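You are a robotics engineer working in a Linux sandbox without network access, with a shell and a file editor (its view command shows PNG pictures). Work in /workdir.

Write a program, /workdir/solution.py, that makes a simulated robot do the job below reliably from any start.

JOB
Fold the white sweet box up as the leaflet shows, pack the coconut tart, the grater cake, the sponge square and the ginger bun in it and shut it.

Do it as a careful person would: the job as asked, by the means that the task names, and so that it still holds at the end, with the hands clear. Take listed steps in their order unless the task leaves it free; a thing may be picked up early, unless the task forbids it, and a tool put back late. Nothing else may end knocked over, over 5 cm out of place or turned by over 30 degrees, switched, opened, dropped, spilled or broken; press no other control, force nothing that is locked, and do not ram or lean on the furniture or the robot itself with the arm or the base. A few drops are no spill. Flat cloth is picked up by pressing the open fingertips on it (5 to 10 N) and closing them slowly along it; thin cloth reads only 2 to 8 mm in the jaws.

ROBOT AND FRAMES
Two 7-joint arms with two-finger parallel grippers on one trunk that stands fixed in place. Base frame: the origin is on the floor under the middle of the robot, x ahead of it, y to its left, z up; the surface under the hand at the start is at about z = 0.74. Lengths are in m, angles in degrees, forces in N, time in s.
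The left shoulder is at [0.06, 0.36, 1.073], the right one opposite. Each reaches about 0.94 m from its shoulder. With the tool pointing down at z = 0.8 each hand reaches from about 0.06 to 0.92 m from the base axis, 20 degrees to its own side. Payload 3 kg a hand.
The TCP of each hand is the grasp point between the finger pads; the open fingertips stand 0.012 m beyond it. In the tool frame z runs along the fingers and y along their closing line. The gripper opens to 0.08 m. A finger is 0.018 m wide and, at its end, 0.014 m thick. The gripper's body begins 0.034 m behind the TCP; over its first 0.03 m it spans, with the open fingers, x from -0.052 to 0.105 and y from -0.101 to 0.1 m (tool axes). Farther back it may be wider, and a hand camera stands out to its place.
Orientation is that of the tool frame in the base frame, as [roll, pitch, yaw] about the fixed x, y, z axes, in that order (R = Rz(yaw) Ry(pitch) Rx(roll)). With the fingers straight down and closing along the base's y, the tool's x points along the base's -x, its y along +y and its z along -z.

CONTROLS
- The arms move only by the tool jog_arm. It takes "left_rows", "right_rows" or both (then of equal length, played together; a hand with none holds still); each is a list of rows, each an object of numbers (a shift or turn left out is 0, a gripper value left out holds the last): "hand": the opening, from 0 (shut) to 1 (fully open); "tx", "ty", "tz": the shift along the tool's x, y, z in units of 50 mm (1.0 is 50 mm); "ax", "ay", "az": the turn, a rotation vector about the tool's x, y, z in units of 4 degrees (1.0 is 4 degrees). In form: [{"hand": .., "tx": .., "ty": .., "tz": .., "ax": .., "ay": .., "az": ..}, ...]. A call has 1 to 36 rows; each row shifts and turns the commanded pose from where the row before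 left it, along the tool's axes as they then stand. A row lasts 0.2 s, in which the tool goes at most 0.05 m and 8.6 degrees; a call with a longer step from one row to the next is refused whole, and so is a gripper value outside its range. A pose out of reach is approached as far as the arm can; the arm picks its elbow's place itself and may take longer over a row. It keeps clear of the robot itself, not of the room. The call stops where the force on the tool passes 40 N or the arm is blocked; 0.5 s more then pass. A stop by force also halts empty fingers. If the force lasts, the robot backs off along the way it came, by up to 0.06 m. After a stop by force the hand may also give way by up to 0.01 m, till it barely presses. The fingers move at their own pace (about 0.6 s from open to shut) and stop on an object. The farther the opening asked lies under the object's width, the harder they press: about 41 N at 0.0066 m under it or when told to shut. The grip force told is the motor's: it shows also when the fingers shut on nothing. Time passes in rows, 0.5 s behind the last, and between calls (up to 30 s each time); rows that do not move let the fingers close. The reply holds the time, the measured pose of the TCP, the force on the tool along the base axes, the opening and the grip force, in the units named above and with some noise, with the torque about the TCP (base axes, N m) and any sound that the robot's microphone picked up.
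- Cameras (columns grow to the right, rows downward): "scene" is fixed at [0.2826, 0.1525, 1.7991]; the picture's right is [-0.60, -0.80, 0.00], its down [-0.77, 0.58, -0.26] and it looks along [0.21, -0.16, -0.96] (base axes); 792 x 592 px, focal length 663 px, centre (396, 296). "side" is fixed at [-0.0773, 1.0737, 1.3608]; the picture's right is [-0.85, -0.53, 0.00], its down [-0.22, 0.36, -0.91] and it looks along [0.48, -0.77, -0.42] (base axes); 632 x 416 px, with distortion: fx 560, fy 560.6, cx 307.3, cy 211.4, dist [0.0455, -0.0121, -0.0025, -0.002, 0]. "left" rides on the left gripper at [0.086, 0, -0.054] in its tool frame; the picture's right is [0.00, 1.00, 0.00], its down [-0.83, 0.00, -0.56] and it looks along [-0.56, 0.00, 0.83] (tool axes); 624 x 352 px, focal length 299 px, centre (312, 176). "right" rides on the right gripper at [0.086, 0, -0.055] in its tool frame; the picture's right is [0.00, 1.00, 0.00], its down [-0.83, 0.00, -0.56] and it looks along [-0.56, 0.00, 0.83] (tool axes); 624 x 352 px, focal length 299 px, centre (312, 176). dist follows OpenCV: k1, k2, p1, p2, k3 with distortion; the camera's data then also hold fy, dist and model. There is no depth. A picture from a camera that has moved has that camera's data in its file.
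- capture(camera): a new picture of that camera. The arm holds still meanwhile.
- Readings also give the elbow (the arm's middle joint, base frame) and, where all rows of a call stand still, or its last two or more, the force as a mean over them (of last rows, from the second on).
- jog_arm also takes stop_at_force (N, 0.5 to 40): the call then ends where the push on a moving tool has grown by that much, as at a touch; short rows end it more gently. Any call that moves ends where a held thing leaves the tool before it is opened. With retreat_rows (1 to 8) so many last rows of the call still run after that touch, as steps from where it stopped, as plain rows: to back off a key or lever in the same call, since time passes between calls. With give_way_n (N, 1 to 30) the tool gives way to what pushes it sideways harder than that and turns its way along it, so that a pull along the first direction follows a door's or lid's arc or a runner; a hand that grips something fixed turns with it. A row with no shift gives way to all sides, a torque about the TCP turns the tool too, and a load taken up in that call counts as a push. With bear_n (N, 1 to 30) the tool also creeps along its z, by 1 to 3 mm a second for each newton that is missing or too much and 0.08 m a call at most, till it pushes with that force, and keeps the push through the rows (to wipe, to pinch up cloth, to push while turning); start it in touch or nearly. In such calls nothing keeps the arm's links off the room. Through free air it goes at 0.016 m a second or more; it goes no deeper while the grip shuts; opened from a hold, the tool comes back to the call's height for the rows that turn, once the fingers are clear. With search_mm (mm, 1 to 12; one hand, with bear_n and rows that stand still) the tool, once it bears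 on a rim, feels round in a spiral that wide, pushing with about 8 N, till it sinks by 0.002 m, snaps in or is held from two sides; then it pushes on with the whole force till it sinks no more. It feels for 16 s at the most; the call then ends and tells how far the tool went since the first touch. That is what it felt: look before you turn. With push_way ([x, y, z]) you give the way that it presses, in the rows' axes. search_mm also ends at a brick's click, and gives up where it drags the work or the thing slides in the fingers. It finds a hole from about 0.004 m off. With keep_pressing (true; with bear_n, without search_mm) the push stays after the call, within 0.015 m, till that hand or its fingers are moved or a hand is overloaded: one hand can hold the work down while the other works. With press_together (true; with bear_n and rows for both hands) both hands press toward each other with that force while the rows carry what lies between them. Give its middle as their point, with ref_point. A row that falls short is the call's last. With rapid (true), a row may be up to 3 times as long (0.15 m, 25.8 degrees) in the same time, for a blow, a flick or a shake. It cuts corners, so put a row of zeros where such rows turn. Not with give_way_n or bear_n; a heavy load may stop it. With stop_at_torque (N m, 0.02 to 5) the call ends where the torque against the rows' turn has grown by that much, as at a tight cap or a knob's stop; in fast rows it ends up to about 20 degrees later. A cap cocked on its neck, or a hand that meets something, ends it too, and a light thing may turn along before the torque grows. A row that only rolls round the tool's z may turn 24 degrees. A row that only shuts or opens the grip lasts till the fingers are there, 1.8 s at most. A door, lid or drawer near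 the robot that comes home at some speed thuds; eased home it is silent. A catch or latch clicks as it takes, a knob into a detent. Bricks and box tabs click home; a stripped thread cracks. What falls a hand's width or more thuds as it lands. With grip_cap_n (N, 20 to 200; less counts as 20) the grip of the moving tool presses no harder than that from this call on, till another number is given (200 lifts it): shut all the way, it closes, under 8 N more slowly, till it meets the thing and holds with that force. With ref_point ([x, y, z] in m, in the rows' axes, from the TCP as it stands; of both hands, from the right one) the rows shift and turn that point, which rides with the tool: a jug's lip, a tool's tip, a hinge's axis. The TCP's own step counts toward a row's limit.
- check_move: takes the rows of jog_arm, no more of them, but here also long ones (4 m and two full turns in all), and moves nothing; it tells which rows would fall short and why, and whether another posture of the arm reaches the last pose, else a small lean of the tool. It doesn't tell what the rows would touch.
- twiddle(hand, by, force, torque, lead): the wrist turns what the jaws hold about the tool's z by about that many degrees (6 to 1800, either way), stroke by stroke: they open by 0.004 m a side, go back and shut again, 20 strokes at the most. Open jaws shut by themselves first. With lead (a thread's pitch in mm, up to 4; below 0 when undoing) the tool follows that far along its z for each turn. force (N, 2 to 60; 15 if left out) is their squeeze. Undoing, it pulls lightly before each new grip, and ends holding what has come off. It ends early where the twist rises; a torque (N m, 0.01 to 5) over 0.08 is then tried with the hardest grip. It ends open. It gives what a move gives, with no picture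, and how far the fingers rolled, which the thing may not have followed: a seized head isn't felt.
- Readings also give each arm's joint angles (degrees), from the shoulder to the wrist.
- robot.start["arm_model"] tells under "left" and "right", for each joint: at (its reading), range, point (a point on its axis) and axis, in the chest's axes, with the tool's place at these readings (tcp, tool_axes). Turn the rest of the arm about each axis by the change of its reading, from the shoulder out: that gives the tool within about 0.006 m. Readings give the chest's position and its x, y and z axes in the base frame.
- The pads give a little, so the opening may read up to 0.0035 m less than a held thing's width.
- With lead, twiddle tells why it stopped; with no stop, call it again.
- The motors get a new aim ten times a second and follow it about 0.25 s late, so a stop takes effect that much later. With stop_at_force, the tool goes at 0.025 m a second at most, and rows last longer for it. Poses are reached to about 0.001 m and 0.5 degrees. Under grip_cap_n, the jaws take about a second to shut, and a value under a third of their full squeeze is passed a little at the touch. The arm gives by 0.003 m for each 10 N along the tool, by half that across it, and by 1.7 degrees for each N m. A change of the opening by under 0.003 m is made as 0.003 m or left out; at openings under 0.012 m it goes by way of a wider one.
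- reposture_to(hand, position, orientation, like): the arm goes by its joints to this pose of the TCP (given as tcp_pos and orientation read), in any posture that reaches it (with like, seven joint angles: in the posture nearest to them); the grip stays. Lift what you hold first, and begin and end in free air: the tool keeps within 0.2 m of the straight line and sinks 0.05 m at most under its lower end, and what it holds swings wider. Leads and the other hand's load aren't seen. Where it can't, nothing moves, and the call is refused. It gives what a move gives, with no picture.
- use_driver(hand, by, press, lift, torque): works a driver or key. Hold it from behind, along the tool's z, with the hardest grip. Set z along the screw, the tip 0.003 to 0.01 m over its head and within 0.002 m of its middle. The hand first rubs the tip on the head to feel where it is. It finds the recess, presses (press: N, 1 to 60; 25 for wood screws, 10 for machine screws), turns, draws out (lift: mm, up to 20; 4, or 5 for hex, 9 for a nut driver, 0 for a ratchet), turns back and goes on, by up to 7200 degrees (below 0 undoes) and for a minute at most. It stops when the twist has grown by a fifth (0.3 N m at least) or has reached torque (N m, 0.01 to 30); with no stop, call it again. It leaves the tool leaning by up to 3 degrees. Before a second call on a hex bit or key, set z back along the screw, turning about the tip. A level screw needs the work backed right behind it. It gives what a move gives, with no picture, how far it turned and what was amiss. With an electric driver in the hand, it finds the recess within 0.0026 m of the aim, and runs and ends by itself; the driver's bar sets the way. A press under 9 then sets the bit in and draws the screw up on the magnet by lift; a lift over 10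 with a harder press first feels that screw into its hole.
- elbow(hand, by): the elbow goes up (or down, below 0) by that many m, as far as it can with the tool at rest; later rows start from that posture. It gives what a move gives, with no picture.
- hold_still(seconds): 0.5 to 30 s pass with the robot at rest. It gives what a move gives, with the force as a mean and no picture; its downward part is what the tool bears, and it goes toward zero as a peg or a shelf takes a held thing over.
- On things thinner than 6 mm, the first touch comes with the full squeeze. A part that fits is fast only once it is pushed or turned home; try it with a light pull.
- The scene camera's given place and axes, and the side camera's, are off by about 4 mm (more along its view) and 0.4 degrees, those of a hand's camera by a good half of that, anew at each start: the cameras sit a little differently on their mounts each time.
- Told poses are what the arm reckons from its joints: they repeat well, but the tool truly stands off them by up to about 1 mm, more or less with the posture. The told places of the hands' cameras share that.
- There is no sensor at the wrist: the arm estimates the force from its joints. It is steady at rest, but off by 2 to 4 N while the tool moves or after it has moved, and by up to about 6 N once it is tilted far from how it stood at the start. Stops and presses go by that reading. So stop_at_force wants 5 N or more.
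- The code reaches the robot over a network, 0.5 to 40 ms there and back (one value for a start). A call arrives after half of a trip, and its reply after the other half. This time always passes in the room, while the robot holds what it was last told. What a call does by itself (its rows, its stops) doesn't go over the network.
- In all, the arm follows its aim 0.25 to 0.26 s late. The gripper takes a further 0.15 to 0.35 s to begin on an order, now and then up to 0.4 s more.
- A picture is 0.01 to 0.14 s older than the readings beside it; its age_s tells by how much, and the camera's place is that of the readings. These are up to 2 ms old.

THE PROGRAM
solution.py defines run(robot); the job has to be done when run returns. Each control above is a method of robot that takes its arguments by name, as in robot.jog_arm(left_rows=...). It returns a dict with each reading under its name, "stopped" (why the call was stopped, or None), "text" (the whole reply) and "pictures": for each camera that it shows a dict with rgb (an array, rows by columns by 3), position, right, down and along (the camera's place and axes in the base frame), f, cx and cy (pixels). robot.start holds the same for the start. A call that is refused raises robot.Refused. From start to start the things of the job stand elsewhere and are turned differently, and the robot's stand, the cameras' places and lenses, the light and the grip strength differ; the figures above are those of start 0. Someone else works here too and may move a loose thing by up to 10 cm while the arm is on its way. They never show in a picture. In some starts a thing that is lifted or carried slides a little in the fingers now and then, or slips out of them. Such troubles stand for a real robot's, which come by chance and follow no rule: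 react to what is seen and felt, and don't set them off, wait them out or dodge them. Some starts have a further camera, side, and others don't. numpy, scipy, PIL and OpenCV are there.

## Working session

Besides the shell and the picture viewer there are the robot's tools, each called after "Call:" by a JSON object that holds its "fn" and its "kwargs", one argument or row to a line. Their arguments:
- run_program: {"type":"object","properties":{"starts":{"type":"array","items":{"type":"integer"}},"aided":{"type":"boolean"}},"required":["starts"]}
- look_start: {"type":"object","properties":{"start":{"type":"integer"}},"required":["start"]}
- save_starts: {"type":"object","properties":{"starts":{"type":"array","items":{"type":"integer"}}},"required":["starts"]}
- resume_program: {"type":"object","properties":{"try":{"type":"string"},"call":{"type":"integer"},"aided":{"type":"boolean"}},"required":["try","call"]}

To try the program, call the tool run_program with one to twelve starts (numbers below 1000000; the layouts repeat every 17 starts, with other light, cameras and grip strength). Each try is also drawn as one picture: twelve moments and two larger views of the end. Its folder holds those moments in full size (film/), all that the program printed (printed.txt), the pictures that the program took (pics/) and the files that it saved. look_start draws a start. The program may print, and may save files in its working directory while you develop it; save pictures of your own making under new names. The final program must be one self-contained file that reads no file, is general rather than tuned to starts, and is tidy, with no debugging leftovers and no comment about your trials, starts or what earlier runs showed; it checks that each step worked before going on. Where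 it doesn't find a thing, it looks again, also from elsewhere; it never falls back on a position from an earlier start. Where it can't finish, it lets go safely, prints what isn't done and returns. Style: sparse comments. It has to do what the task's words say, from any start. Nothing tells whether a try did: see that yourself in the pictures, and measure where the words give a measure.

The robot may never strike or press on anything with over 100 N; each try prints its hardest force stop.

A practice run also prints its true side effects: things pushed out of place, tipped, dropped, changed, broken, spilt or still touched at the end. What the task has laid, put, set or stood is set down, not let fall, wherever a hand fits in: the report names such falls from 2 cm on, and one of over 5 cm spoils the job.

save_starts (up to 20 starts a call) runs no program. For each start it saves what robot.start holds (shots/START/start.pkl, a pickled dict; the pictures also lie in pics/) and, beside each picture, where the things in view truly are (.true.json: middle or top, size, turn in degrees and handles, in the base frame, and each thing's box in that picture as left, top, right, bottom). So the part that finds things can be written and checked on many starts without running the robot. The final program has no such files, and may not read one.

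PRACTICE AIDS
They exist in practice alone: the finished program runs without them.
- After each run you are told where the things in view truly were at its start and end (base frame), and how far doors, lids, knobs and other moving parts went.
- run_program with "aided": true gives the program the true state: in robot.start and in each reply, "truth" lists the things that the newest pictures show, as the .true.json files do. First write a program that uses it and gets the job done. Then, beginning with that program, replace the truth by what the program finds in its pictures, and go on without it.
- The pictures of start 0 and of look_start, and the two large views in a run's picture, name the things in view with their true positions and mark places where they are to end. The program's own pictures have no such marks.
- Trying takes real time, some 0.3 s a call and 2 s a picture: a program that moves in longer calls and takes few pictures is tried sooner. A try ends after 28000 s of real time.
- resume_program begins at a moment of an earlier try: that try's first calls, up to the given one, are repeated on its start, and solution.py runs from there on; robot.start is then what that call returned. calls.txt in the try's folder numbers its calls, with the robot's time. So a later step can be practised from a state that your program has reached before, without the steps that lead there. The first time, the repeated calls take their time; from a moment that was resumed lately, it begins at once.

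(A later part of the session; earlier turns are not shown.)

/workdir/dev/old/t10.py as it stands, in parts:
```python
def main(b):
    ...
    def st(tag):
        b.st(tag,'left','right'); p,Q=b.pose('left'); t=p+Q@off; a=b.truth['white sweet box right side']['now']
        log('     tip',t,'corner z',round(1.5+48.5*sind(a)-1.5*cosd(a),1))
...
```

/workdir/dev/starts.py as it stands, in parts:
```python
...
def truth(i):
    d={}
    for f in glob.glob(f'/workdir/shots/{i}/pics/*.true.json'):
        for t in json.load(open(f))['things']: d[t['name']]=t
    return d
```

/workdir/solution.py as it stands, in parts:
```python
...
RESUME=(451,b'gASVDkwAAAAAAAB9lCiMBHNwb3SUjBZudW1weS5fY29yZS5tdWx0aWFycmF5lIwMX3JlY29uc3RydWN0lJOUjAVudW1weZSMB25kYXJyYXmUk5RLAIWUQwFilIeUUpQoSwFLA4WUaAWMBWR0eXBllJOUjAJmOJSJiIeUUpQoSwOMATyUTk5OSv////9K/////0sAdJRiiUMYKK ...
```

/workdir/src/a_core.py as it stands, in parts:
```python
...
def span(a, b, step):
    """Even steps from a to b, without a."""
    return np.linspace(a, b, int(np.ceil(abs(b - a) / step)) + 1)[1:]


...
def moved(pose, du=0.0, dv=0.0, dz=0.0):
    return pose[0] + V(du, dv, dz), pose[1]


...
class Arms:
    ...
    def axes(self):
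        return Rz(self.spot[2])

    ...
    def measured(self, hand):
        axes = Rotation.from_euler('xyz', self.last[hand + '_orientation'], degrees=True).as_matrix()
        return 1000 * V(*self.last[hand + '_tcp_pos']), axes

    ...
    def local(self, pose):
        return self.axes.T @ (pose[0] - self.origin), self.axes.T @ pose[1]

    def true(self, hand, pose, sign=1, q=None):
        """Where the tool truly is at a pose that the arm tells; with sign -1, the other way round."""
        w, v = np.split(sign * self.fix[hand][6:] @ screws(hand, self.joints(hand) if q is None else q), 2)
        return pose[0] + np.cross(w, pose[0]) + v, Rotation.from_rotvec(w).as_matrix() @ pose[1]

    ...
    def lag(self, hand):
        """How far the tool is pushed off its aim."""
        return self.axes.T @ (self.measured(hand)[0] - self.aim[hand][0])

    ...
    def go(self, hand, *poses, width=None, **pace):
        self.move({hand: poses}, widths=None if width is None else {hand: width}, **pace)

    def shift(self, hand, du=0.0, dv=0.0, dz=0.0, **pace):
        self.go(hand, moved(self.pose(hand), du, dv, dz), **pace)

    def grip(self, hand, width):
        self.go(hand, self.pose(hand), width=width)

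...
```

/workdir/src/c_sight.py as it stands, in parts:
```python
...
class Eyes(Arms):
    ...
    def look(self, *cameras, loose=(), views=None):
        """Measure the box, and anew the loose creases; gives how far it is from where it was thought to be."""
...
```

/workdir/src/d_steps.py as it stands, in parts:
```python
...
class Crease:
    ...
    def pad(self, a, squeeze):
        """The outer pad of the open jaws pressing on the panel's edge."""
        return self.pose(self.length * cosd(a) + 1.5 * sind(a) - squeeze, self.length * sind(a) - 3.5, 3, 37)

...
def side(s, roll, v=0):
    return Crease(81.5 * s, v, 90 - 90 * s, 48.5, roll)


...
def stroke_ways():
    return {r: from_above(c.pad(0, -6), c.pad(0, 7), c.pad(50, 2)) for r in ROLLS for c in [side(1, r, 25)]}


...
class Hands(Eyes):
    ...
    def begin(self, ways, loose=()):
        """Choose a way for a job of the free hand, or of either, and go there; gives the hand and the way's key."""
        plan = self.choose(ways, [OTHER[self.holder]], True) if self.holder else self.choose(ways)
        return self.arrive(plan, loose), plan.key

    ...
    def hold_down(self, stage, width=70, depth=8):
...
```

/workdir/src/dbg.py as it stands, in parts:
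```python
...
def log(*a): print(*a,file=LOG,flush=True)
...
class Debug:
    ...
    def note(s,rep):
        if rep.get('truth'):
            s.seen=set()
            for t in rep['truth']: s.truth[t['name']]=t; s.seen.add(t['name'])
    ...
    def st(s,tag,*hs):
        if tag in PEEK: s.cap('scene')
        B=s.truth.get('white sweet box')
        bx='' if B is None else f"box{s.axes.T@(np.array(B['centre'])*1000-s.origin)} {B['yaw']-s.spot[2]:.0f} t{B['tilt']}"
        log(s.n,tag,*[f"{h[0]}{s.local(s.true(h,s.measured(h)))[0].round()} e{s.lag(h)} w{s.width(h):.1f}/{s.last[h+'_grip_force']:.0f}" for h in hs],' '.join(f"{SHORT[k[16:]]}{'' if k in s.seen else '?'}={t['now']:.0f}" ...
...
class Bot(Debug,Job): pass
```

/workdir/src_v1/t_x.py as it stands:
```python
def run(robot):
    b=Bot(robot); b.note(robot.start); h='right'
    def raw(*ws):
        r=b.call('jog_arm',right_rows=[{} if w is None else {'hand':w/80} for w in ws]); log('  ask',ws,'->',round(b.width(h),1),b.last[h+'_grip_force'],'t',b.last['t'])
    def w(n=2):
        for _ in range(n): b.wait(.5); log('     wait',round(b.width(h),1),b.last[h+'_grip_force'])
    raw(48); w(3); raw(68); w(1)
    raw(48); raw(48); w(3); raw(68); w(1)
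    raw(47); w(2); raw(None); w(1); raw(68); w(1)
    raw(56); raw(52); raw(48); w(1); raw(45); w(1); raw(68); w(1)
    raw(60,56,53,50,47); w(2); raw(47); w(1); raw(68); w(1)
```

```bash
cd /workdir; sed -n 521,1020p src/d_steps.py; cat src/t_all.py src/e_run.py
```

```text
            self.nudge()
        self.hold_down('stroke', depth=9)
        hand, roll = self.begin(stroke_ways())
        for squeeze in SQUEEZES:
            held = self.stroke(hand, side(1, roll, 25), 53, squeeze)
            self.expect('far side', 22 if held else 4)
            self.look(hand, self.holder, loose=['far side'])
            if self.angles['far side'] > 14:
                return self.let_go(self.holder)
        raise Trouble('the far side slips off the pad')

    def fold_side(self, s):
        name = SIDES[s] + ' side'
        self.worked = ['far side', name]
        if self.angles[name] < 12:
            self.lift_far_side() if s > 0 else self.lift_near_side()
        hand, (roll, top) = self.begin(flip_ways(s))
        a, depth = self.flip(hand, side(s, roll), self.angles[name])
        self.expect(name, self.bend(hand, side(s, roll), a, top, depth))
        self.check(name, 52, 100, hand, 'scene')

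    def lift_near_side(self):
        self.make_room(TRAY_SPOT, 'tilt', 'near flip', 'back', 'front', 'lid')
        self.hold_down('tilt', 0)
        hand, roll = self.begin(tilt_ways())
        crease = side(1, roll, 22)
        self.seize(hand, crease.pinch(70), opening=40)
        self.swing(hand, crease, 70, 90)
        self.go(hand, *[tilted(crease, t) for t in span(0, 48, 8)], step=10)
        self.wait(3)
        self.st('tilt', *HANDS)  #D
        self.go(hand, *[tilted(crease, t) for t in span(48, 24, 8)], step=15)
        holder = self.holder
        self.shift(holder, dz=30, step=6)
        self.shift(holder, -30, -60, 50)
        self.holder = None
        self.go(hand, tilted(crease, 12), tilted(crease, 2), step=15)
        self.go(hand, tilted(crease, 0), step=3)
        self.swing(hand, crease, 90, 70)
        self.let_go(hand)
        self.expect('near side', 20)
        self.check('near side', 12, 45, *CAMERAS)
        self.make_room(TRAY_SPOT, 'near flip', 'back', 'front', 'lid')

    def fold_back_corners(self):
        self.make_room(TRAY_SPOT, 'back', 'front', 'lid')
        self.hold_down('back', 78, 9)
        for s in SIDES:
            self.once(self.overfold_side, s)
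        for s in SIDES:
            self.once(self.fold_ear, s, 1)
        self.let_go(self.holder)

    def overfold_side(self, s):
        """Push a side so far over that it rests upright."""
        name = SIDES[s] + ' side'
        self.worked, start = [name], min(self.angles[name] + 18, 89)
        ways = overfold_ways(s, start)
        hand, yaw = self.begin(ways)
        self.grip(hand, 0)
        self.go(hand, ways[yaw][1], step=25)
        self.go(hand, *[overfold_pose(s, yaw, a) for a in span(start - 10, 146, 10)], step=10)
        for a in span(146, 167, 2.5):
            if self.lag(hand)[2] < 8.3 and self.height(hand) > 34.8:
                self.go(hand, overfold_pose(s, yaw, a))
        self.wait(4)
        self.st('over', hand)  #D
        height = self.height(hand)
        back = [overfold_pose(s, yaw, a) for a in span(160, 88, 10)]
        self.go(hand, *back, moved(back[-1], 8 * s), step=15)
        self.shift(hand, dz=60)
        self.expect(name, 86)
        for end in ENDS.values():
            self.expect(f'{SIDES[s]} {end} ear', -10, 6)
        self.check(name, 76, 100, hand, self.holder)
        if height > 36.5:
            raise Trouble(f'the {name} did not go far enough over')

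    def fold_ear(self, s, e):
        name, top = f'{SIDES[s]} {ENDS[e]} ear', EAR_TOP[e]
        self.worked = [name]
        a, upright = self.angles[name], min(self.angles[SIDES[s] + ' side'], 86)
        hand, roll = self.begin(ear_ways(s, e, a, upright))

        def turn(a, b):
            self.go(hand, *[ear_pose(s, e, roll, c, upright) for c in span(a, b, 8)], turn=8.3)

        self.seize(hand, ear_pose(s, e, roll, a, upright), opening=36)
        turn(a - 5, top)
        self.wait(3)
        self.st('ear', hand)  #D
        self.feel(hand)
        turn(top, 0.59 * top)
        self.let_go(hand, 60)
        self.expect(name, 0.59 * top - 3)
        self.check(name, 0.59 * top - 18, 0.59 * top + 15, hand, self.holder)

    def fold_front(self):
        self.make_room(TRAY_SPOT, 'front', 'lid')
        self.hold_down('front', depth=7)
        for s in SIDES:
            self.once(self.fold_ear, s, -1)
        self.once(self.raise_front)
        self.roll_front()

    def raise_front(self):
        self.worked = ['front', 'top']
        hand, roll = self.begin(front_ways())
        crease = front_end(roll)
        for squeeze in SQUEEZES:
            if self.angles['top'] + self.angles['inner'] > 16:
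                break
            held = self.stroke(hand, crease, 68, squeeze)
            self.expect('top', 21 if held else 4)
            self.expect('inner', 1 if held else 0, 1)
            self.look(hand, self.holder, loose=['top'])
        else:
            raise Trouble('the front strip slips off the pad')
        self.flip(hand, crease, self.angles['top'] + self.angles['inner'])
        self.go(hand, *[end_pose(roll, 78 * t, 68 - 36 * t) for t in span(0, 1, 0.085)], step=8, turn=5)
        self.wait(3)
        self.st('front up', hand)  #D
        self.feel(hand)
        self.go(hand, *[end_pose(roll, front, 32) for front in span(78, 46, 8)], step=10)
        self.let_go(hand, 50)
        for name, a in (('front', 38), ('top', 26), ('inner', 6), ('far side', 84), ('near side', 84),
                        ('far front ear', 63), ('near front ear', 63)):
            self.expect(name, a, 4)
        self.check('front', 25, 70, hand, self.holder, loose=['top'])

    def ease(self, hand, pose):
        """Push the strip to a pose; where it catches on the ears, let them slip back and push again."""
        for _ in range(4):
            self.go(hand, pose, step=6)
            self.st('roll', hand)  #D
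            if self.lag(hand)[2] < 7.5:
                return
            self.shift(hand, 0, -8, 12, step=6)
            self.st('eased', hand)  #D
        raise Trouble('the strip catches on the ears')

    def roll_front(self):
        self.worked = ['front', 'top', 'inner']
        front, bend = self.angles['front'], self.angles['top'] + self.angles['inner']
        ways = roll_ways(front, bend)
        hand, roll = self.begin(ways)
        self.grip(hand, 52)
        self.go(hand, ways[roll][1], step=20)
        for stage in ROLL_OVER:
            if sum(stage[:2]) > front + bend:
                self.ease(hand, roll_pose(roll, *stage))
        self.go(hand, front_wall(roll, -85, 31), width=36, step=6)
        self.go(hand, front_wall(roll, -74, 17), step=4)
        self.st('hooked', hand)  #D
        self.let_go(self.holder)
        self.lock_front(hand, roll)

    def lock_front(self, hand, roll):
        """Pinch the wall together, then bear on its top with the palm while the tabs pass their slots."""
        clicks = self.clicks
        for z in (16, 11, 10, 10):
            self.go(hand, front_wall(roll, -83.5, z), step=3)
            self.grip(hand, 0)
            self.wait(2)
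            self.st('pinched', hand)  #D
            shut = self.width(hand) < 10.5
            self.grip(hand, self.width(hand) + 5)
            if shut:
                break
        for width, z in ((10.3, 3), (9.6, 2), (10.8, 4), (0, 1), (10, 0), (0, 3)):
            self.go(hand, front_wall(roll, -83.5, z), step=3)
            self.st('palm', hand)  #D
            self.grip(hand, width)
            self.wait(1)
            self.st('slot', hand)  #D
            self.grip(hand, 14)
            self.go(hand, front_wall(roll, -83.5, 7), step=1)
            if self.clicks >= clicks + 2:
                break
        else:
            self.go(hand, front_wall(roll, -55, 16), width=76)
            raise Trouble('the tabs do not click')
        self.go(hand, front_wall(roll, -83.5, 0), step=3)
        self.st('top', hand)  #D
        self.let_go(hand, 100)
        for name in ('front', 'top', 'inner', 'far side', 'near side', 'far front ear', 'near front ear'):
            self.expect(name, 89.5, 1)

    def fold_lid_parts(self):
        self.make_room(LID_SPOT, 'lid', 'bend')
        plan = self.pair('lid')[0]
        hand, self.grasp = self.arrive(plan), plan.poses[1]
        self.seize(hand, self.grasp, 9, 34)
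        self.holder = hand
        self.once(self.fold_flap)
        for s in SIDES:
            self.once(self.fold_wing, s)
        self.raise_lid(100)
        self.let_go(hand)

    def tip(self, a, b):
        self.go(self.holder, *[tipped(self.grasp, t, t if max(a, b) > 15 else 1) for t in span(a - 0.1, b, 5)], turn=4)

    def fold_flap(self):
        """Stand the back wall up by the flap; lay it down again to bend the flap over."""
        self.worked = ['back', 'lid', 'flap']
        back, lid, bend = (self.angles[name] for name in self.worked)
        tip = max(0, 30 - back - lid)
        hand, roll = self.begin(flap_ways(back, lid, bend))
        crease = flap(roll)
        self.tip(0, tip)
        back -= tip / 10
        self.seize(hand, flap_pose(roll, back, lid, bend, tip), opening=76, back=50)
        steps, start = span(0, 1, 0.05), V(back, lid, bend)
        self.move({self.holder: [tipped(self.grasp, tip * (1 - t), tip * (1 - t)) for t in steps],
                   hand: [flap_pose(roll, *(start + (UPRIGHT - start) * t), tip * (1 - t)) for t in steps]}, step=20)
        self.wait(1)
        self.st('back up', *HANDS)  #D
        self.feel(hand)
        self.go(hand, *[flap_pose(roll, *(UPRIGHT * (1 - t) + V(0, 0, 70 * t))) for t in steps[:-1]], step=20)
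        self.go(hand, crease.pinch(70, 15), step=6)
        self.swing(hand, crease, 70, 122, 15)
        self.st('122', *HANDS)  #D
        self.feel(hand)
        self.shift(hand, dz=-4, step=3)
        self.go(hand, crease.lay(124, -32, 3, 8, 25), width=8, step=3)
        self.go(hand, crease.lay(132, -31, 4, 8, 28), crease.lay(142, -26, 5, 8, 29), step=3)
        self.go(hand, crease.lay(150, -12, 5, 16, 29), *[crease.lay(a, 0, 4, 16, 29) for a in span(150, 170, 6)],
                width=16, step=4)
        self.wait(4)
        self.st('flat', hand)  #D
        self.go(hand, *[crease.lay(a, 0, 0, 16, 29) for a in span(170, 135, 12)], step=6)
        self.shift(hand, dz=100, step=15)
        for name, a in (('flap', 100), ('back', 4), ('lid', 0)):
            self.expect(name, a, 4)
        self.check('flap', 88, 125, hand, 'scene')

    def fold_wing(self, s):
        """With the tray tipped the wing is off the table; the jaws close on it as the tray comes down."""
        name = SIDES[s] + ' wing'
        self.worked = [name]
        hand, roll = self.begin(wing_ways(s))
        crease = wing(s, roll)
        pinch = crease.pinch(70, 15)
        self.grip(hand, 50)
        self.tip(0, 12)
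        self.go(hand, moved(pinch, 16 * s, 0, 70), moved(pinch, 16 * s), step=15)
        self.go(hand, moved(pinch, 8 * s), step=4)
        self.go(hand, moved(pinch, 4 * s), width=28, step=3)
        self.st('half', hand)  #D
        self.move({self.holder: [self.grasp], hand: [pinch]}, step=6, turn=4, widths={hand: 0})
        self.wait(0.5)
        self.st('down', *HANDS)  #D
        self.feel(hand)
        self.expect(name, self.bend(hand, crease, 70, 122, 15))
        self.check(name, 58, 100, hand, 'scene')

    def raise_lid(self, top):
        """Push the lid up from behind, let its creases take a set and ease it back."""
        self.worked = ['back', 'lid']
        total = self.angles['back'] + self.angles['lid']
        tip = 30 if total < 22 else 0
        start = total - 22 if tip else total - 12
        ways = raise_ways(start, tip, top)
        hand, _ = self.begin(ways)
        self.grip(hand, 0)
        if tip:
            self.tip(0, tip)
        self.go(hand, behind(start, tip), step=20)
        self.go(hand, *[behind(a, tip) for a in span(start, total + 8, 5)], step=15)
        if tip:
            self.move({self.holder: [tipped(self.grasp, t, t) for t in span(tip, 0, 4)],
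                       hand: [behind(total + 45 - t * 37 / tip, t) for t in span(tip, 0, 4)]}, step=15)
        self.go(hand, *[behind(a) for a in span(total + 8 + 37 * bool(tip), top, 6)], step=15)
        self.wait(4)
        self.st('raised', *HANDS)  #D
        rest = 0.75 * top - 38
        self.go(hand, *[behind(a) for a in span(top, rest - 10, 6)], step=15)
        self.shift(hand, dv=75, dz=30)
        self.expect('back', 0.75 * rest, 6)
        self.expect('lid', 0.25 * rest, 6)
        self.check('back', 15, 90, 'scene', hand, self.holder, loose=['lid'])

    def bend_lid(self):
        self.make_room(SHUT_SPOT, 'bend', 'pack', 'shut')
        plan = self.pair('bend')[0]
        hand = self.arrive(plan)
        self.grip(hand, 40)
        self.go(hand, moved(plan.poses[1], dz=6))
        self.holder = hand
        self.go(hand, moved(plan.poses[1], dz=-4), step=3)
        self.st('rim', hand)  #D
        self.raise_lid(135)
        self.let_go(hand)
        self.make_room(SHUT_SPOT, 'shut', 'pack')
        self.make_room(SHUT_SPOT, 'pack', 'shut')

    def grasps(self, name):
        """The yaws at which the open fingers come down round a sweet clear of the other sweets and of the walls."""
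        point, turn = self.sweets[name]
        others, gaps = [self.things[other] for other in self.sweets if other != name], {}
        for yaw in turn + np.arange(0, 360, 45 if SWEETS[name][1] is BROWN else 90):
            tips = point + grid((-9, 9), (-48, -34, 34, 48), [12]) @ Rz(yaw).T
            beyond = (np.abs((tips - self.origin) @ self.axes)[:, :2] - (81.5, 84)).max(1)
            gaps[yaw - self.spot[2]] = min(block_gap(tips, others).min(), np.abs(beyond).min() - 3)
        return [yaw for yaw, gap in gaps.items() if gap > min(max(gaps.values()) - 1, 6)]

    def pack_ways(self, name):
        """Ways to take a sweet from where it stands to its place in the box; the camera keeps off the lid."""
        point, (u, v) = self.local((self.sweets[name][0], np.eye(3)))[0], SWEETS[name][3]
        inside = self.in_box(self.sweets[name][0])
        places = [yaw for yaw in ((45, 225) if u * v > 0 else (135, -45)) if v < 0 or sind(yaw) > 0]
        grasps = [yaw for yaw in self.grasps(name) if not inside or sind(yaw) > -0.1]
        return {(round(grasp), lean, place): [raised(g, 110), g, raised(g), raised(d), d]
                for lean in ((0,) if inside else (0, 20)) for grasp in grasps for place in places
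                for g, d in [(foot(*point[:2], point[2] + 5 - lean / 10, tool(grasp, lean)), (V(u, v, 20), tool(place)))]}

    def locate(self, name):
        """Find a sweet, from ever more places."""
        self.things.pop(name, None)
        if self.find_sweet(self.views('scene', *HANDS), name):
            return
        self.park_both()
        views = self.views('scene')
        self.find_board(views)
        for hand, y in (('right', -200), ('left', 200), ('right', 100)):
            if self.find_sweet(views, name):
                return
            self.start(self.choose({0: [self.local(gaze((600, y, self.table), 0, 450, 18))]}, [hand]))
            views = self.views(hand)
        if not self.find_sweet(views, name):
            raise Trouble(f'the {name} was not found')

    def stays(self, hand, name, limit):
        """Look whether a sweet is still where it was."""
        was = self.sweets.pop(name)[0]
        return self.find_sweet(self.views(hand), name, was) and np.linalg.norm(self.sweets[name][0] - was) < limit

    def in_place(self, name):
        point = self.local((self.sweets[name][0], np.eye(3)))[0]
        return np.linalg.norm(point[:2] - SWEETS[name][3]) < 12

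    def pack(self, name):
        self.worked = []
        for _ in range(6):
            if name not in self.sweets:
                self.locate(name)
            if self.in_place(name):
                return self.packed.add(name)
            plan = self.choose(self.pack_ways(name), near=('board', *SWEETS))
            hand = self.start(plan)
            self.grip(hand, 68)
            if self.stays(hand, name, 12):
                log(self.n, 'sweet', self.sweet_error(name))  #D
                above, *way = min(self.pack_ways(name).values(), key=lambda way: sum(
                    np.abs(way[k][1] - plan.poses[k][1]).sum() for k in (1, 4)))
                self.go(hand, above, moved(way[0], dz=24), step=18)
                if self.stays(hand, name, 6):
                    log(self.n, 'sweet', self.sweet_error(name))  #D
                    self.transfer(hand, name, *way)
                else:
                    self.go(hand, above)
        raise Trouble(f'the {name} does not stay put')

    def transfer(self, hand, name, grasp, lifted, over, place):
        """Take a sweet to its place and look whether it is there; if that is cut short, put it back."""
        self.go(hand, grasp, step=12)
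        del self.sweets[name]
        home, self.laden = self.world(grasp), hand
        try:
            self.take(hand, name)
            self.go(hand, lifted, step=15)
            self.keep(hand, name)
            self.go(hand, over, step=30)
            self.look(hand, 'scene')
            self.keep(hand, name)
            self.go(hand, over, moved(place, dz=8), step=18)
            self.go(hand, moved(place, dz=0.5), step=3)
            self.st('placed', hand)  #D
        except Trouble:
            if self.squeeze(hand) > 0.3:
                home = self.local(home)
                self.go(hand, raised(self.pose(hand)), raised(home), home, step=15)
            raise
        finally:
            self.laden = None
            self.grip(hand, self.width(hand) + 14)
            self.go(hand, raised(self.pose(hand), 110), step=20)
        self.find_sweet(self.views(hand), name, self.world(place)[0])
        name in self.sweets and log(self.n, 'sweet', self.sweet_error(name))  #D

    def squeeze(self, hand):
        """The grip's force, as a mean of some readings."""
        return np.mean([self.call('hold_still', seconds=0.5)[hand + '_grip_force'] for _ in range(3)])

    def take(self, hand, name):
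        """Close the jaws bit by bit till they hold the sweet too lightly to dent it."""
        for width in SWEETS[name][2]:
            self.grip(hand, width)
            self.wait(0.7)
            force = self.squeeze(hand)
            log(self.n, 'take', width, self.width(hand), force)  #D
            if force > 0.5 and width < 50:
                break
        self.keep(hand, name)

    def keep(self, hand, name):
        force = self.squeeze(hand)
        log(self.n, 'keep', self.width(hand), force)  #D
        if force < 0.3:
            raise Trouble(f'the {name} is not between the jaws')

    def fold_lid_in(self):
        """Both hands press the wings in and take the lid down till the wings are inside the walls."""
        self.worked = ['back', 'lid']
        self.make_room(SHUT_SPOT, 'shut')
        self.park_both()
        self.peek(HANDS, (0, 130, 70), (20, -20, 50), 380)
        self.look(*CAMERAS, loose=['back', 'lid'])
        back, lid = self.angles['back'], self.angles['lid']
        plans = self.choose_pair('right', cheek_ways(-1, back, lid), cheek_ways(1, back, lid), together=True)
        self.start(plans[0])
        self.start(plans[1], True)
        if self.look(*CAMERAS) > 20:
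            raise Trouble('the box has been moved')

        def both(stages, **pace):
            self.move({plan.hand: [cheek(s, *stage, plan.key) for stage in stages] for s, plan in zip((-1, 1), plans)}, **pace)

        back, lid = self.angles['back'], self.angles['lid']
        both([(back, lid, 115)], widths=dict.fromkeys(HANDS, 0), step=15)
        both([(back, lid, 96)], step=10)
        both([(back, lid, 77.5)], step=3)
        self.st('squeezed', *HANDS)  #D
        for stage in LID_PATH:
            if sum(stage) > back + lid + 8:
                both([(*stage, 77.5)], step=8)
                self.st('path', *HANDS)  #D
        self.wait(6)
        self.st('set', *HANDS)  #D
        both([(*LID_PATH[-1], 100)], step=5)
        self.move({hand: [moved(self.pose(hand), dz=70)] for hand in HANDS})
        for name, a in (('back', 90), ('lid', 67), ('far wing', 90), ('near wing', 90)):
            self.expect(name, a)
        self.check('lid', 52, 95, *CAMERAS, loose=['back'])

    def shut_lid(self):
        lid = min(self.angles['lid'], 85)
        hand, yaw = self.begin(press_ways(lid))
        self.grip(hand, 0)
        self.go(hand, moved(lid_press(lid, yaw), dz=12), step=20)
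        self.go(hand, *[lid_press(a, yaw) for a in span(lid - 4, 91.5, 4)], step=3)
        self.wait(4)
        self.st('pressed', hand)  #D
        self.shift(hand, dz=80)
        self.expect('lid', 90)
        self.expect('flap', 92)
        self.check('lid', 87, 180, self.peek(HANDS, (0, -30, 40), (20, 40, 0, -20, 160), 240, (-25, -15)), 'scene')

    def steps(self):
        return [(self.survey,), (self.fold_side, 1), (self.fold_side, -1), (self.fold_back_corners,), (self.fold_front,),
                (self.fold_lid_parts,), (self.bend_lid,), *[(self.pack, name) for name in SWEETS],
                (self.fold_lid_in,), (self.shut_lid,)]

    def recover(self):
        """Let go, and find out how things stand now."""
        self.withdraw()
        if self.top:
            views = self.views('scene')
            for hand, yaws in zip(HANDS, ((-40, -70), (50, 20))):
                with suppress(Trouble):
                    views += self.views(self.peek([hand], (0, 40, 20), yaws, 400))
            self.look(views=views, loose=self.worked)

    def attempt(self, step, *args):
        """Try a step till it is done, or till it has failed some times at the same point."""
        failures = []
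        while failures.count(len(self.done)) < TRIES:
            try:
                if failures:
                    self.recover()
                self.once(step, *args)
                return True
            except Trouble as trouble:
                print(f'{step.__name__}: {trouble}')
                log(self.n, 'TROUBLE', trouble)  #D
                self.st('halt', *HANDS)  #D
                failures.append(len(self.done))
        return False

    def work(self):
        steps = self.steps()
        while steps and self.attempt(*steps[0]):
            steps.pop(0)
        with suppress(Trouble):
            self.withdraw()
        print('Not done: ' + ', '.join(' '.join([step.__name__, *map(str, args)]) for step, *args in steps) if steps else 'Done.')
TRIES=1
RESUME=None
def run(robot):
    b=Bot(robot); b.note(robot.start)
    if RESUME:
        import base64
        n,blob=RESUME; st,aim,*_=pickle.loads(base64.b64decode(blob)); b.n=n
        for k,v in st.items(): setattr(b,k,v)
        if b.holder:
            h=b.holder; p,R=b.aim[h]; b.aim[h]=aim[h]
        prep(b)
    if TRIES==1: b.withdraw=lambda: None
    b.work()
    log('END t=%.0f pics %d'%(b.last['t'],b.pics))
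def prep(b): pass


def run(robot):
    Job(robot).work()
```

```bash
cd /workdir; cat src/dbg.py; echo; grep -n -B14 -A8 "TROUBLE" runs/109_start4/log.txt | sed -E 's/(RB|LB|RF|LF|FW|WT|IW|BW|LID|FL|RW|LW)\??=[0-9-]+ //g' | cut -c1-230
```

```text
import pickle,time,copy
np.set_printoptions(suppress=True, precision=1, linewidth=200)
LOG=open('log.txt','w')
def log(*a): print(*a,file=LOG,flush=True)
SHORT={'right side':'RS','left side':'LS','right back ear':'RB','left back ear':'LB','right front ear':'RF','left front ear':'LF','front wall':'FW','wall top':'WT','inner wall':'IW','back wall':'BW','lid':'LID','lid flap':'FL','right lid wing':'RW','left lid wing':'LW'}
MINE={'far side':'RS','near side':'LS','far back ear':'RB','near back ear':'LB','far front ear':'RF','near front ear':'LF','front':'FW','top':'WT','inner':'IW','back':'BW','lid':'LID','flap':'FL','far wing':'RW','near wing':'LW'}
KEEP=('spot','angles','doubt','fix','trust','things','top','sweets','table','done','packed','holder','clicks','grasp','worked')
CHEAT=False; PEEK=()
class Debug:
    truth={}; seen=set(); n=0; pics=0
    def note(s,rep):
        if rep.get('truth'):
            s.seen=set()
            for t in rep['truth']: s.truth[t['name']]=t; s.seen.add(t['name'])
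    def call(s,name,**kw):
        try: rep=super().call(name,**kw)
        except Trouble as t: s.n+=1; log(s.n,'REFUSED',t); raise
        s.n+=1; s.note(rep)
        extra=[l for l in rep['text'].split('\n') if l.strip() and not l.startswith(('t:','left_','right_','chest','stopped','left joints','right joints','picture','stops so far'))]
        if name=='capture': extra=[]; s.rep=rep; s.pics+=1
        if extra or rep['stopped']: log(s.n,name,'TEXT',extra,'STOP',rep['stopped'])
        if name=='reposture_to':
            d=np.abs(s.joints(kw['hand'])-kw['like']).max()
            if d>8: log(s.n,'repost',kw['hand'],s.joints(kw['hand']),V(*kw['like']))
        return rep
    def state(s): return copy.deepcopy({k:getattr(s,k) for k in KEEP if hasattr(s,k)})
    def view(s,camera):
        v=super().view(camera); v.n=s.n
        pic=dict(s.rep['pictures'][camera]); pic['rgb']=cv2.imencode('.png',pic['rgb'])[1]
        pickle.dump(({k:x for k,x in s.last.items() if k not in ('pictures','text','truth')},camera,pic),open(f'v{s.n}.pkl','wb'))
        return v
    def true_angles(s): return {m:s.truth[k]['now'] for m,c in MINE.items() for k in ['white sweet box '+{v:k for k,v in SHORT.items()}[c]] if k in s.seen}
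    def true_frame(s):
        B=s.truth['white sweet box']; x,y=np.array(B['centre'][:2])*1000; yaw=B['yaw']; ys=[]
        for a,b_,off in (('left side','right side',0),('front wall','back wall',-90)):
            a,b_='white sweet box '+a,'white sweet box '+b_
            if a in s.seen and b_ in s.seen:
                d=np.array(s.truth[b_]['pivot'])-s.truth[a]['pivot']; ys.append(np.degrees(np.arctan2(d[1],d[0]))+off)
        return V(x,y,np.mean([yaw]+[q for q in ys if abs(q-yaw)<1]))
    def fit(s,views,*a,**k):
        s.used=views; s.share=super().fit(views,*a,**k); return s.share
    def errs(s,loose=()):
        T=s.true_angles()
        e='' if 'white sweet box' not in s.seen else s.spot-s.true_frame()
        return f"sh{s.share:.2f} {s.spot.round()} err{e} "+' '.join(f"{MINE[c]}={a:.0f}"+(f"({T[c]:.0f})" if c in T else '')+(f"~{s.spread[c]:.1f}" if c in loose else '') for c,a in s.angles.items() if c in loose or abs(a-T.get(c,a))>4)
    def look(s,*hands,loose=(),views=None):
        st=s.state(); t=time.process_time(); views=views or s.views(*hands)
        pickle.dump((st,[v.n for v in views],loose,s.true_angles(),s.true_frame() if 'white sweet box' in s.seen else None),open(f'look{s.n}.pkl','wb'))
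        try: d=super().look(*hands,loose=loose,views=views)
        except Trouble:
            log(s.n,'LOOK FAILED',s.errs(loose)); d=0
            if not CHEAT: raise
        log(s.n,'look',''.join(v.camera[0] for v in views),'d%.0f'%d,s.errs(loose),'%.1fs'%(time.process_time()-t))
        if CHEAT:
            for k,a in s.true_angles().items():
                if abs(a-s.angles[k])>9: log('  CHEAT',k); s.angles[k]=a
            if 'white sweet box' in s.seen and np.abs((s.spot-s.true_frame())*(1,1,2)).max()>4: log('  CHEAT spot'); s.spot=s.true_frame(); d=0
        return d
    def st(s,tag,*hs):
        if tag in PEEK: s.cap('scene')
        B=s.truth.get('white sweet box')
        bx='' if B is None else f"box{s.axes.T@(np.array(B['centre'])*1000-s.origin)} {B['yaw']-s.spot[2]:.0f} t{B['tilt']}"
        log(s.n,tag,*[f"{h[0]}{s.local(s.true(h,s.measured(h)))[0].round()} e{s.lag(h)} w{s.width(h):.1f}/{s.last[h+'_grip_force']:.0f}" for h in hs],' '.join(f"{SHORT[k[16:]]}{'' if k in s.seen else '?'}={t['now']:.0f}" for k,t in s.truth.items() if 'now' in t and abs(t['now'])>1.4),bx)
    def hold_down(s,*a,**k):
        if not s.holder: super().hold_down(*a,**k)
    def cap(s,c): return s.call('capture',camera=c)['pictures'][c]
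    def start(s,plan,busy=False):
        log(s.n,'plan',plan.hand[0],plan.key,'room %.0f'%plan.room)
        return super().start(plan,busy)
    def sweet_error(s,name):
        p,y=s.sweets[name]; T=s.truth.get(name)
        return (name,s.local((p,np.eye(3)))[0])+((p[:2]-1000*V(*T['centre'][:2]),round((y-T['yaw']+45)%90-45),T['centre'][2],T.get('tilt')) if name in s.seen else ())
    def once(s,step,*args):
        pickle.dump((s.state(),s.aim,{k:x for k,x in s.last.items() if k not in ('pictures','text','truth')}),open(f'state{s.n}.pkl','wb')); super().once(step,*args)
    def make_room(s,*a):
        if s.holder: return
        t=time.process_time(); super().make_room(*a); log(s.n,'make_room',a[1],'%.1fs'%(time.process_time()-t))
class Bot(Debug,Job): pass

14-22 plan l (0, 0) room 48
15-25 look ls d1 sh0.97 [651. 254.  14.] err[ 1.   0.9 -0.2]  0.3s
16-29 nudged l[109.  65.  12.] e[-0.1 -0.3  0.2] w76.0/0  box[-30.8   0.4   2. ] -1 t0
17-32 look ls d2 sh0.97 [622. 248.  13.] err[ 0.7  1.1 -0.2]  0.3s
18-32 plan r (-45, -45, 225, 35, 180) room 30
19-36 look rs d1 sh0.97 [621. 249.  13.] err[ 0.2  1.7 -0.2]  0.4s
20-39 hold r[-49. -50.  18.] e[0.9 0.2 9.3] w69.9/0  box[ 0.4 -1.8  1. ] 0 t0
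21-39 plan l 0 room 37
22-42 look lr d1 sh0.98 [622. 249.  13.] err[0.4 1.7 0. ]  0.3s
23-45 squeeze l[92. 26. 14.] e[3.2 0.7 2.3] w74.5/4  box[-1.6 -0.4  1. ] 0 t0
24-52 stroke l[65. 25. 51.] e[-0.1  0.4  0.1] w73.1/0  box[-2.5 -0.2  1. ] 0 t0
25-56 look lr d2 sh0.98 [621. 248.  13.] err[1.1 0.5 0. ] RS=0(-0)~0.6 0.6s
26-59 squeeze l[91. 27. 14.] e[4.6 1.7 2.4] w74.8/6  box[-2.2  0.   1. ] 1 t0
27-61 jog_arm TEXT [] STOP stopped in row 2 (right hand): the force on the tool passed its limit at 40 N (the readings are from after the stop); the commanded pose is now the measured one
28:61 TROUBLE stopped in row 2 (right hand): the force on the tool passed its limit at 40 N (the readings are from after the stop); the commanded pose is now the measured one
29-61 halt l[89. 26. 28.] e[0. 0. 0.] w73.1/0 r[-51. -48.  18.] e[-0.6  0.6  9.6] w69.9/0  box[-3.1  0.3  2. ] 1 t0
30-68 plan l (-40, 0) room 114
31-70 plan r (50, 0) room 187
32-74 look slr d2 sh0.99 [619. 249.  14.] err[0.2 0.5 0. ] RS=0(0)~0.7 0.6s
33-74 == fold_side 1 t=104
34-74 plan r (-45, -45, 225, 35, 180) room 30
35-78 look rs d0 sh0.98 [619. 249.  14.] err[0.3 0.8 0. ]  0.4s
36-81 hold r[-49. -50.  18.] e[1.2 0.1 8.8] w69.9/0  box[-0.3  0.3  1. ] 0 t0
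```

```bash
cd /workdir; sed -n 1,70p runs/109_start15/log.txt | sed -E 's/(LS|RB|LB|RF|LF|FW|WT|IW|BW|LID|FL|RW|LW)\??=[0-9-]+ //g' | cut -c1-200
```

```text
0 == survey t=0
3 plan l 0 room 221
4 plan r 0 room 221
7 plan l (-80, 0) room 106
12 plan l (0, 0) room 106
17 plan l (80, 0) room 106
22 plan r (-80, 20) room 40
28 plan r (0, 0) room 107
33 plan r (80, 0) room 107
  find coconut tart [558.5 -89.  -52.5] 3.0 1.0 0.08
  find grater cake [ 639.  -107.   -11.2] 3.0 0.87 0.01
  find sponge square [ 719.  -125.   -16.8] 2.92 0.92 0.02
  find ginger bun [559.  -88.  -57.5] 3.0 0.69 0.02
  find ginger bun [ 798.5 -143.   -50.5] 2.21 0.95 0.03
38 == fold_side 1 t=62
38 plan r (-45, -45, 225, 35, 180) room 30
41 look rs d0 sh0.98 [601. 177.  -2.] err[-0.1 -0.6  0.3]  0.5s
44 hold r[-50. -50.  18.] e[ 0.3 -0.3  9. ] w69.9/0  box[0.1 0.6 1. ] -0 t0
44 plan l 0 room 38
47 look lr d0 sh0.97 [601. 177.  -2.] err[ 0.2 -1.8  0.1]  0.3s
50 squeeze l[93. 26. 15.] e[4.2 0.7 2.8] w75.3/4  box[-0.3  1.8  1. ] -0 t0
57 stroke l[66. 26. 51.] e[0.1 0.6 0.2] w74.1/0  box[-2.3  2.7  1. ] 1 t0
61 look lr d2 sh0.97 [600. 177.  -1.] err[-0.  -2.7 -0. ] RS=0(0)~0.7 0.6s
64 squeeze l[91. 27. 14.] e[4.8 1.6 2.5] w75.6/5  box[-1.   3.6  1. ] 0 t0
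71 stroke l[66. 26. 50.] e[ 0.4  1.1 -0.2] w74.1/0  box[-2.   3.6  1. ] 1 t0
75 look lr d2 sh0.97 [599. 178.  -0.] err[ 0.5 -3.1 -0.1] RS=0(0)~0.7 0.6s
78 squeeze l[93. 26. 14.] e[3.5 0.5 2.6] w74.7/3  box[-0.5  3.1  1. ] 0 t0
85 stroke l[66. 26. 50.] e[ 0.6  1.1 -0.3] w74.1/0  box[-1.5  4.1  1. ] 0 t0
89 look lr d2 sh0.96 [597. 178.   0.] err[ 0.3 -3.8  0.1] RS=0(0)~0.7 0.6s
92 squeeze l[93. 26. 14.] e[4.9 0.8 2.5] w75.6/5  box[-0.3  3.8  1. ] -0 t0
99 stroke l[66. 26. 50.] e[ 0.8  0.7 -0.7] w74.1/0  box[-1.3  3.8  1. ] 1 t0
103 look lr d2 sh0.96 [596. 179.   1.] err[ 0.2 -3.3  0.1] RS=0(0)~0.7 0.6s
106 squeeze l[92. 26. 14.] e[6.5 1.2 2.3] w75.9/6  box[-0.2  3.4  1. ] 0 t0
113 stroke l[67. 26. 50.] e[ 1.2  0.8 -0.8] w74.1/0  box[-1.2  4.4  1. ] 1 t0
117 look lr d2 sh0.97 [595. 179.   2.] err[ 0.  -4.1 -0.1] RS=0(0)~0.6 0.5s
120 squeeze l[93. 26. 14.] e[4.7 0.9 2.5] w75.0/3  box[0.1 4.1 1. ] 0 t0
127 stroke l[70. 26. 50.] e[ 1.2  0.7 -1. ] w74.1/0  box[-0.9  4.1  1. ] 0 t0
131 look lr d1 sh0.97 [594. 179.   2.] err[ 0.4 -3.8 -0. ] RS=0(0)~0.6 0.6s
134 squeeze l[93. 26. 14.] e[5.9 0.8 2.3] w75.6/6  box[-0.2  3.8  1. ] -0 t0
141 stroke l[68. 26. 50.] e[ 1.3  0.6 -1. ] w74.1/0  box[-1.2  3.8  1. ] 1 t0
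145 look lr d2 sh0.97 [593. 179.   3.] err[ 0.2 -3.6 -0.1] RS=0(0)~0.6 0.5s
148 squeeze l[96. 26. 14.] e[5.  0.9 2.5] w74.7/2  box[-0.1  3.6  1. ] 0 t0
155 stroke l[70. 26. 49.] e[ 1.3  1.1 -1.8] w74.1/0  box[-1.   4.7  1. ] 0 t0
159 look lr d1 sh0.97 [592. 180.   3.] err[ 0.4 -4.2  0.1] RS=0(1)~0.6 0.6s
159 TROUBLE the far side slips off the pad
159 halt l[100.  25.  78.] e[ 1.3  1.1 -1.5] w74.1/0 r[-46. -47.  17.] e[-1.   1.9  8.6] w69.6/0  box[-0.2  4.2  1. ] -0 t0
167 plan l (-40, 0) room 111
169 plan r (50, 0) room 221
173 look slr d2 sh0.99 [591. 179.   3.] err[-0.4 -1.1  0.1] RS=1(1)~0.6 0.7s
173 == fold_side 1 t=226
173 plan r (-45, -45, 225, 35, 180) room 30
177 look rs d0 sh0.98 [591. 179.   3.] err[-0.5 -0.6  0.1]  0.4s
180 hold r[-49. -50.  17.] e[0.4 0.2 8.4] w69.9/0  box[0.5 0.6 1. ] -0 t0
180 plan l 0 room 37
183 look lr d1 sh0.98 [591. 179.   3.] err[-0.2 -1.2 -0. ]  0.3s
186 squeeze l[93. 26. 15.] e[4.1 0.7 2.6] w75.3/4  box[0.2 1.2 1. ] -0 t0
193 stroke l[75. 27. 52.] e[2.6 2.1 1.1] w75.0/3 RS=50 box[-1.7  2.3  1. ] 1 t0
197 look lr d2 sh0.95 [589. 179.   3.] err[ 0.3 -1.9 -0.3] RS=27(24)~3.4 0.6s
199 plan l (0, 122) room 30
204 look ls d2 sh0.97 [588. 177.   4.] err[-0.3 -1.6  0.1]  0.5s
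208 shut l[121.   1.  28.] e[0.9 0.6 4.1] w10.5/31 RS=30 box[1.4 1.5 1. ] -1 t0
210 flip l[100.   1.  48.] e[ 0.1  0.9 -0.5] w2.4/31 RS=64 box[-2.6  1.7  2. ] -1 t0
212 bent l[56.  0. 46.] e[0.6 0.8 0.2] w2.1/32 RS=120 box[-0.6  0.6  2. ] 0 t0
218 look ls d1 sh0.97 [587. 177.   4.] err[-0.6 -1.7 -0. ] RS=69(68)~1.1 0.7s
218 == fold_side -1 t=284
218 make_room tilt 0.1s
218 plan r (-104, -45, 225, 25, 180) room 41
222 look rs d1 sh0.98 [587. 178.   4.] err[-1.  -1.3 -0.1]  0.4s
225 hold r[-107.  -48.   17.] e[0.2 0.3 7.1] w0.0/24 RS=68 box[1.1 1.2 2. ] 0 t0
225 plan l 0 room 62
```

```bash
cd /workdir; for d in runs/109_*; do echo "$d: $(grep -E ' (squeeze|stroke) ' $d/log.txt | awk '/squeeze/{match($0,/e\[[^]]*\]/); e=substr($0,RSTART,RLENGTH); match($0,/w[0-9.]+\/[0-9]+/); w=substr($0,RSTART,RLENGTH); match($0,/box\[[^]]*\]/); b=substr($0,RSTART,RLENGTH)} /stroke/{match($0,/w[0-9.]+\/[0-9]+/); printf "\n   %s %s %s -> %s", e,w,b,substr($0,RSTART,RLENGTH)}' | head -12)"; done | cut -c1-90; cat x.sh; cat src/t_x.py
```

```text
runs/109_start1: 
   e[ 4.  -0.4  2.3] w75.0/2 box[-0.4  0.6  1. ] -> w74.1/0
   e[5.1 0.  2.2] w75.3/5 box[-0.6  2.2  1. ] -> w74.1/0
   e[ 2.6 -0.1  2.2] w74.7/1 box[-0.9  2.6  1. ] -> w74.1/0
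   e[ 4.5 -0.2  2.1] w75.0/4 box[0.1 2.3 1. ] -> w74.1/0
   e[ 5.9 -0.1  2. ] w75.6/5 box[-0.8  2.8  1. ] -> w74.7/2
   e[ 0.2 -3.7  2.1] w75.6/6 box[0.6 1.7 1. ] -> w75.0/4
runs/109_start12: 
   e[ 3.7 -0.1  2.5] w74.7/4 box[-0.9  1.4  1. ] -> w73.0/0
   e[5.3 0.1 2.1] w75.0/6 box[-0.2  2.4  1. ] -> w73.9/2
   e[ 0.4 -3.9  2.6] w75.6/4 box[-1.1  1.7  1. ] -> w74.3/0
   e[ 0.9 -5.6  2.4] w76.6/5 box[-0.8  1.5  2. ] -> w75.2/2
runs/109_start13: 
   e[3.3 0.9 2.3] w75.2/5 box[-0.2  1.5  1. ] -> w74.0/0
   e[4.8 1.  2.4] w75.3/5 box[-0.4  1.7  1. ] -> w74.6/2
   e[ 1.  -4.1  2.2] w75.3/5 box[1.  1.2 2. ] -> w74.7/2
runs/109_start14: 
   e[ 4.2 -0.6  2.4] w75.4/4 box[-1.   0.5  1. ] -> w73.9/0
   e[5.3 0.6 2.2] w76.0/5 box[-0.8  0.4  1. ] -> w73.9/0
   e[3.6 0.5 1.7] w75.0/2 box[-0.6  0.7  1. ] -> w73.9/0
   e[5.1 0.4 2.1] w75.4/3 box[-0.6  0.4  1. ] -> w73.9/0
   e[5.7 0.6 2.2] w75.8/4 box[-1.   0.9  1. ] -> w74.8/1
   e[ 0.8 -4.5  2.6] w76.2/5 box[0.5 0.4 2. ] -> w73.9/0
   e[ 1.1 -5.4  2.5] w76.6/6 box[0.  0.4 2. ] -> w75.0/2
runs/109_start15: 
   e[4.2 0.7 2.8] w75.3/4 box[-0.3  1.8  1. ] -> w74.1/0
   e[4.8 1.6 2.5] w75.6/5 box[-1.   3.6  1. ] -> w74.1/0
   e[3.5 0.5 2.6] w74.7/3 box[-0.5  3.1  1. ] -> w74.1/0
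   e[4.9 0.8 2.5] w75.6/5 box[-0.3  3.8  1. ] -> w74.1/0
   e[6.5 1.2 2.3] w75.9/6 box[-0.2  3.4  1. ] -> w74.1/0
   e[4.7 0.9 2.5] w75.0/3 box[0.1 4.1 1. ] -> w74.1/0
   e[5.9 0.8 2.3] w75.6/6 box[-0.2  3.8  1. ] -> w74.1/0
   e[5.  0.9 2.5] w74.7/2 box[-0.1  3.6  1. ] -> w74.1/0
   e[4.1 0.7 2.6] w75.3/4 box[0.2 1.2 1. ] -> w75.0/3
   e[ 0.9 -3.8  1.7] w75.0/4 box[0.6 2.3 2. ] -> w74.4/2
runs/109_start16: 
   e[3.5 0.4 2.7] w75.0/4 box[-0.7  1.4  1. ] -> w73.9/0
   e[4.8 0.7 2.8] w75.4/6 box[-1.5  3.5  1. ] -> w74.8/4
   e[ 0.8 -3.8  2.7] w74.5/5 box[-0.3  1.9  2. ] -> w74.1/2
runs/109_start4: 
   e[3.2 0.7 2.3] w74.5/4 box[-1.6 -0.4  1. ] -> w73.1/0
   e[3.2 1.  2.1] w74.5/5 box[-1.1  0.3  1. ] -> w73.1/0
   e[4.7 1.5 2.2] w74.8/6 box[-1.4  1.4  1. ] -> w73.1/0
   e[3.3 0.7 2.3] w73.7/2 box[-0.9  0.7  1. ] -> w73.1/0
   e[4.9 0.7 1.9] w74.2/4 box[-0.5  1.7  1. ] -> w73.7/3
   e[ 1.5 -4.6  1.9] w76.0/5 box[ 0.2 -0.1  2. ] -> w75.1/1
runs/109_start6: 
   e[3.2 0.4 2.4] w75.2/5 box[-1.6  0.5  1. ] -> w73.9/0
   e[4.8 0.8 2.5] w75.6/5 box[-1.6  0.7  1. ] -> w74.9/3
   e[ 1.  -4.   2.3] w75.2/6 box[0.1 0.3 2. ] -> w74.2/2
runs/109_start7: 
   e[4.3 0.1 2.2] w74.4/5 box[-1.3  0.8  1. ] -> w73.1/0
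   e[5.3 1.1 2.1] w74.4/6 box[-1.2  1.6  1. ] -> w73.8/3
   e[ 0.5 -3.6  2.7] w75.1/4 box[-0.3  2.1  2. ] -> w74.7/3
#!/bin/sh
# x.sh pkl n: build the experiment t_x on a saved state
cd /workdir/src; cat a_core.py b_box.py c_sight.py d_steps.py dbg.py t_x.py > ../solution.py; cd ..
python - "$@" <<'PY'
import sys,base64
d,n=sys.argv[1:3]
open('/workdir/solution.py','a').write(f"\nRESUME=({n},{base64.b64encode(open(d,'rb').read())!r})\n")
PY
import base64
class Stop(Exception): pass
def run(robot):
    b=Bot(robot); b.note(robot.start)
    n,blob=RESUME; st,aim,*_=pickle.loads(base64.b64decode(blob)); b.n=n
    for k,v in st.items(): setattr(b,k,v)
    def raw(hand,w,look=True):
        r=robot.jog_arm(**{hand+'_rows':[{'hand':w/80}]}); s=f"{'S' if r['stopped'] else ''}{1000*r[hand+'_width']:.1f}"
        a=[]; f=[]
        for i in range(2*look): r=robot.hold_still(seconds=0.5); a.append(1000*r[hand+'_width']); f.append(r[hand+'_grip_force'])
        b.last={**b.last,**r}
        return s+''.join(f'>{x:.1f}' for x in a if abs(x-float(s.strip('S')))>.5)+(f'/{np.mean(f):.1f}' if look else '')
    def transfer(hand,name,grasp,*a):
        b.go(hand,grasp,step=12); log(name)
        w0,goals={'coconut tart':(55,(51,50,49,48,47)),'ginger bun':(55,(51,50,49,48,47)),'grater cake':(51,(47,46,45,44,43,42,41)),'sponge square':(52,(48,47,46,45,44,43))}[name]
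        for w1 in goals:
            out=[]
            for i in range(10):
                raw(hand,w0,False); out.append(raw(hand,w1+0.35))
                if i==1 and float(out[-1].split('/')[1])<0.3: break
            log('  ',w1,':',*out)
            if float(out[-1].split('/')[1])>3.3: break
        b.grip(hand,62); b.shift(hand,dz=90); raise Stop
    b.transfer=transfer
    for name in SWEETS:
        with suppress(Stop): b.pack(name)
```

```bash
cd /workdir; cp src/t_x.py src/t_x_grip.py; cat > src/t_x.py <<'EOF'
import base64
def run(robot):
    b=Bot(robot); b.note(robot.start)
    n,blob=RESUME; st,aim,*_=pickle.loads(base64.b64decode(blob)); b.n=n
    for k,v in st.items(): setattr(b,k,v)
    b.hold_down('stroke', depth=9)
    hand, roll = b.begin(stroke_ways())
    c=side(1,roll,25)
    def s():
        T=b.truth['white sweet box right side']; B=b.truth['white sweet box']
        p=b.local(b.true(hand,b.measured(hand)))[0]
        return f"[z{p[2]:.1f} e{b.lag(hand)[0]:.1f} f{b.last[hand+'_grip_force']:.0f} RS{T['now']:.1f} u{(b.axes.T@(np.array(B['centre'])*1000-b.origin))[0]:.1f}]"
    for squeeze in (5,7,4,6):
        b.grip(hand,74)
        b.go(hand, moved(c.pad(0, -5), dz=6))
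        b.go(hand, c.pad(0, -5), c.pad(0, squeeze), step=3)
        out=[s()]
        for a in span(0,14,1.5):
            b.go(hand,c.pad(a,np.interp(a,(4,12),(squeeze,8))),step=5); out.append(s())
        log(squeeze,*out)
        b.go(hand,c.pad(5,6),c.pad(5,-7),step=4); b.shift(hand,dz=50)
        b.look(hand,b.holder,loose=['far side'])
EOF
./x.sh runs/109_start15/state38.pkl 38
```

```text
(no output)
```

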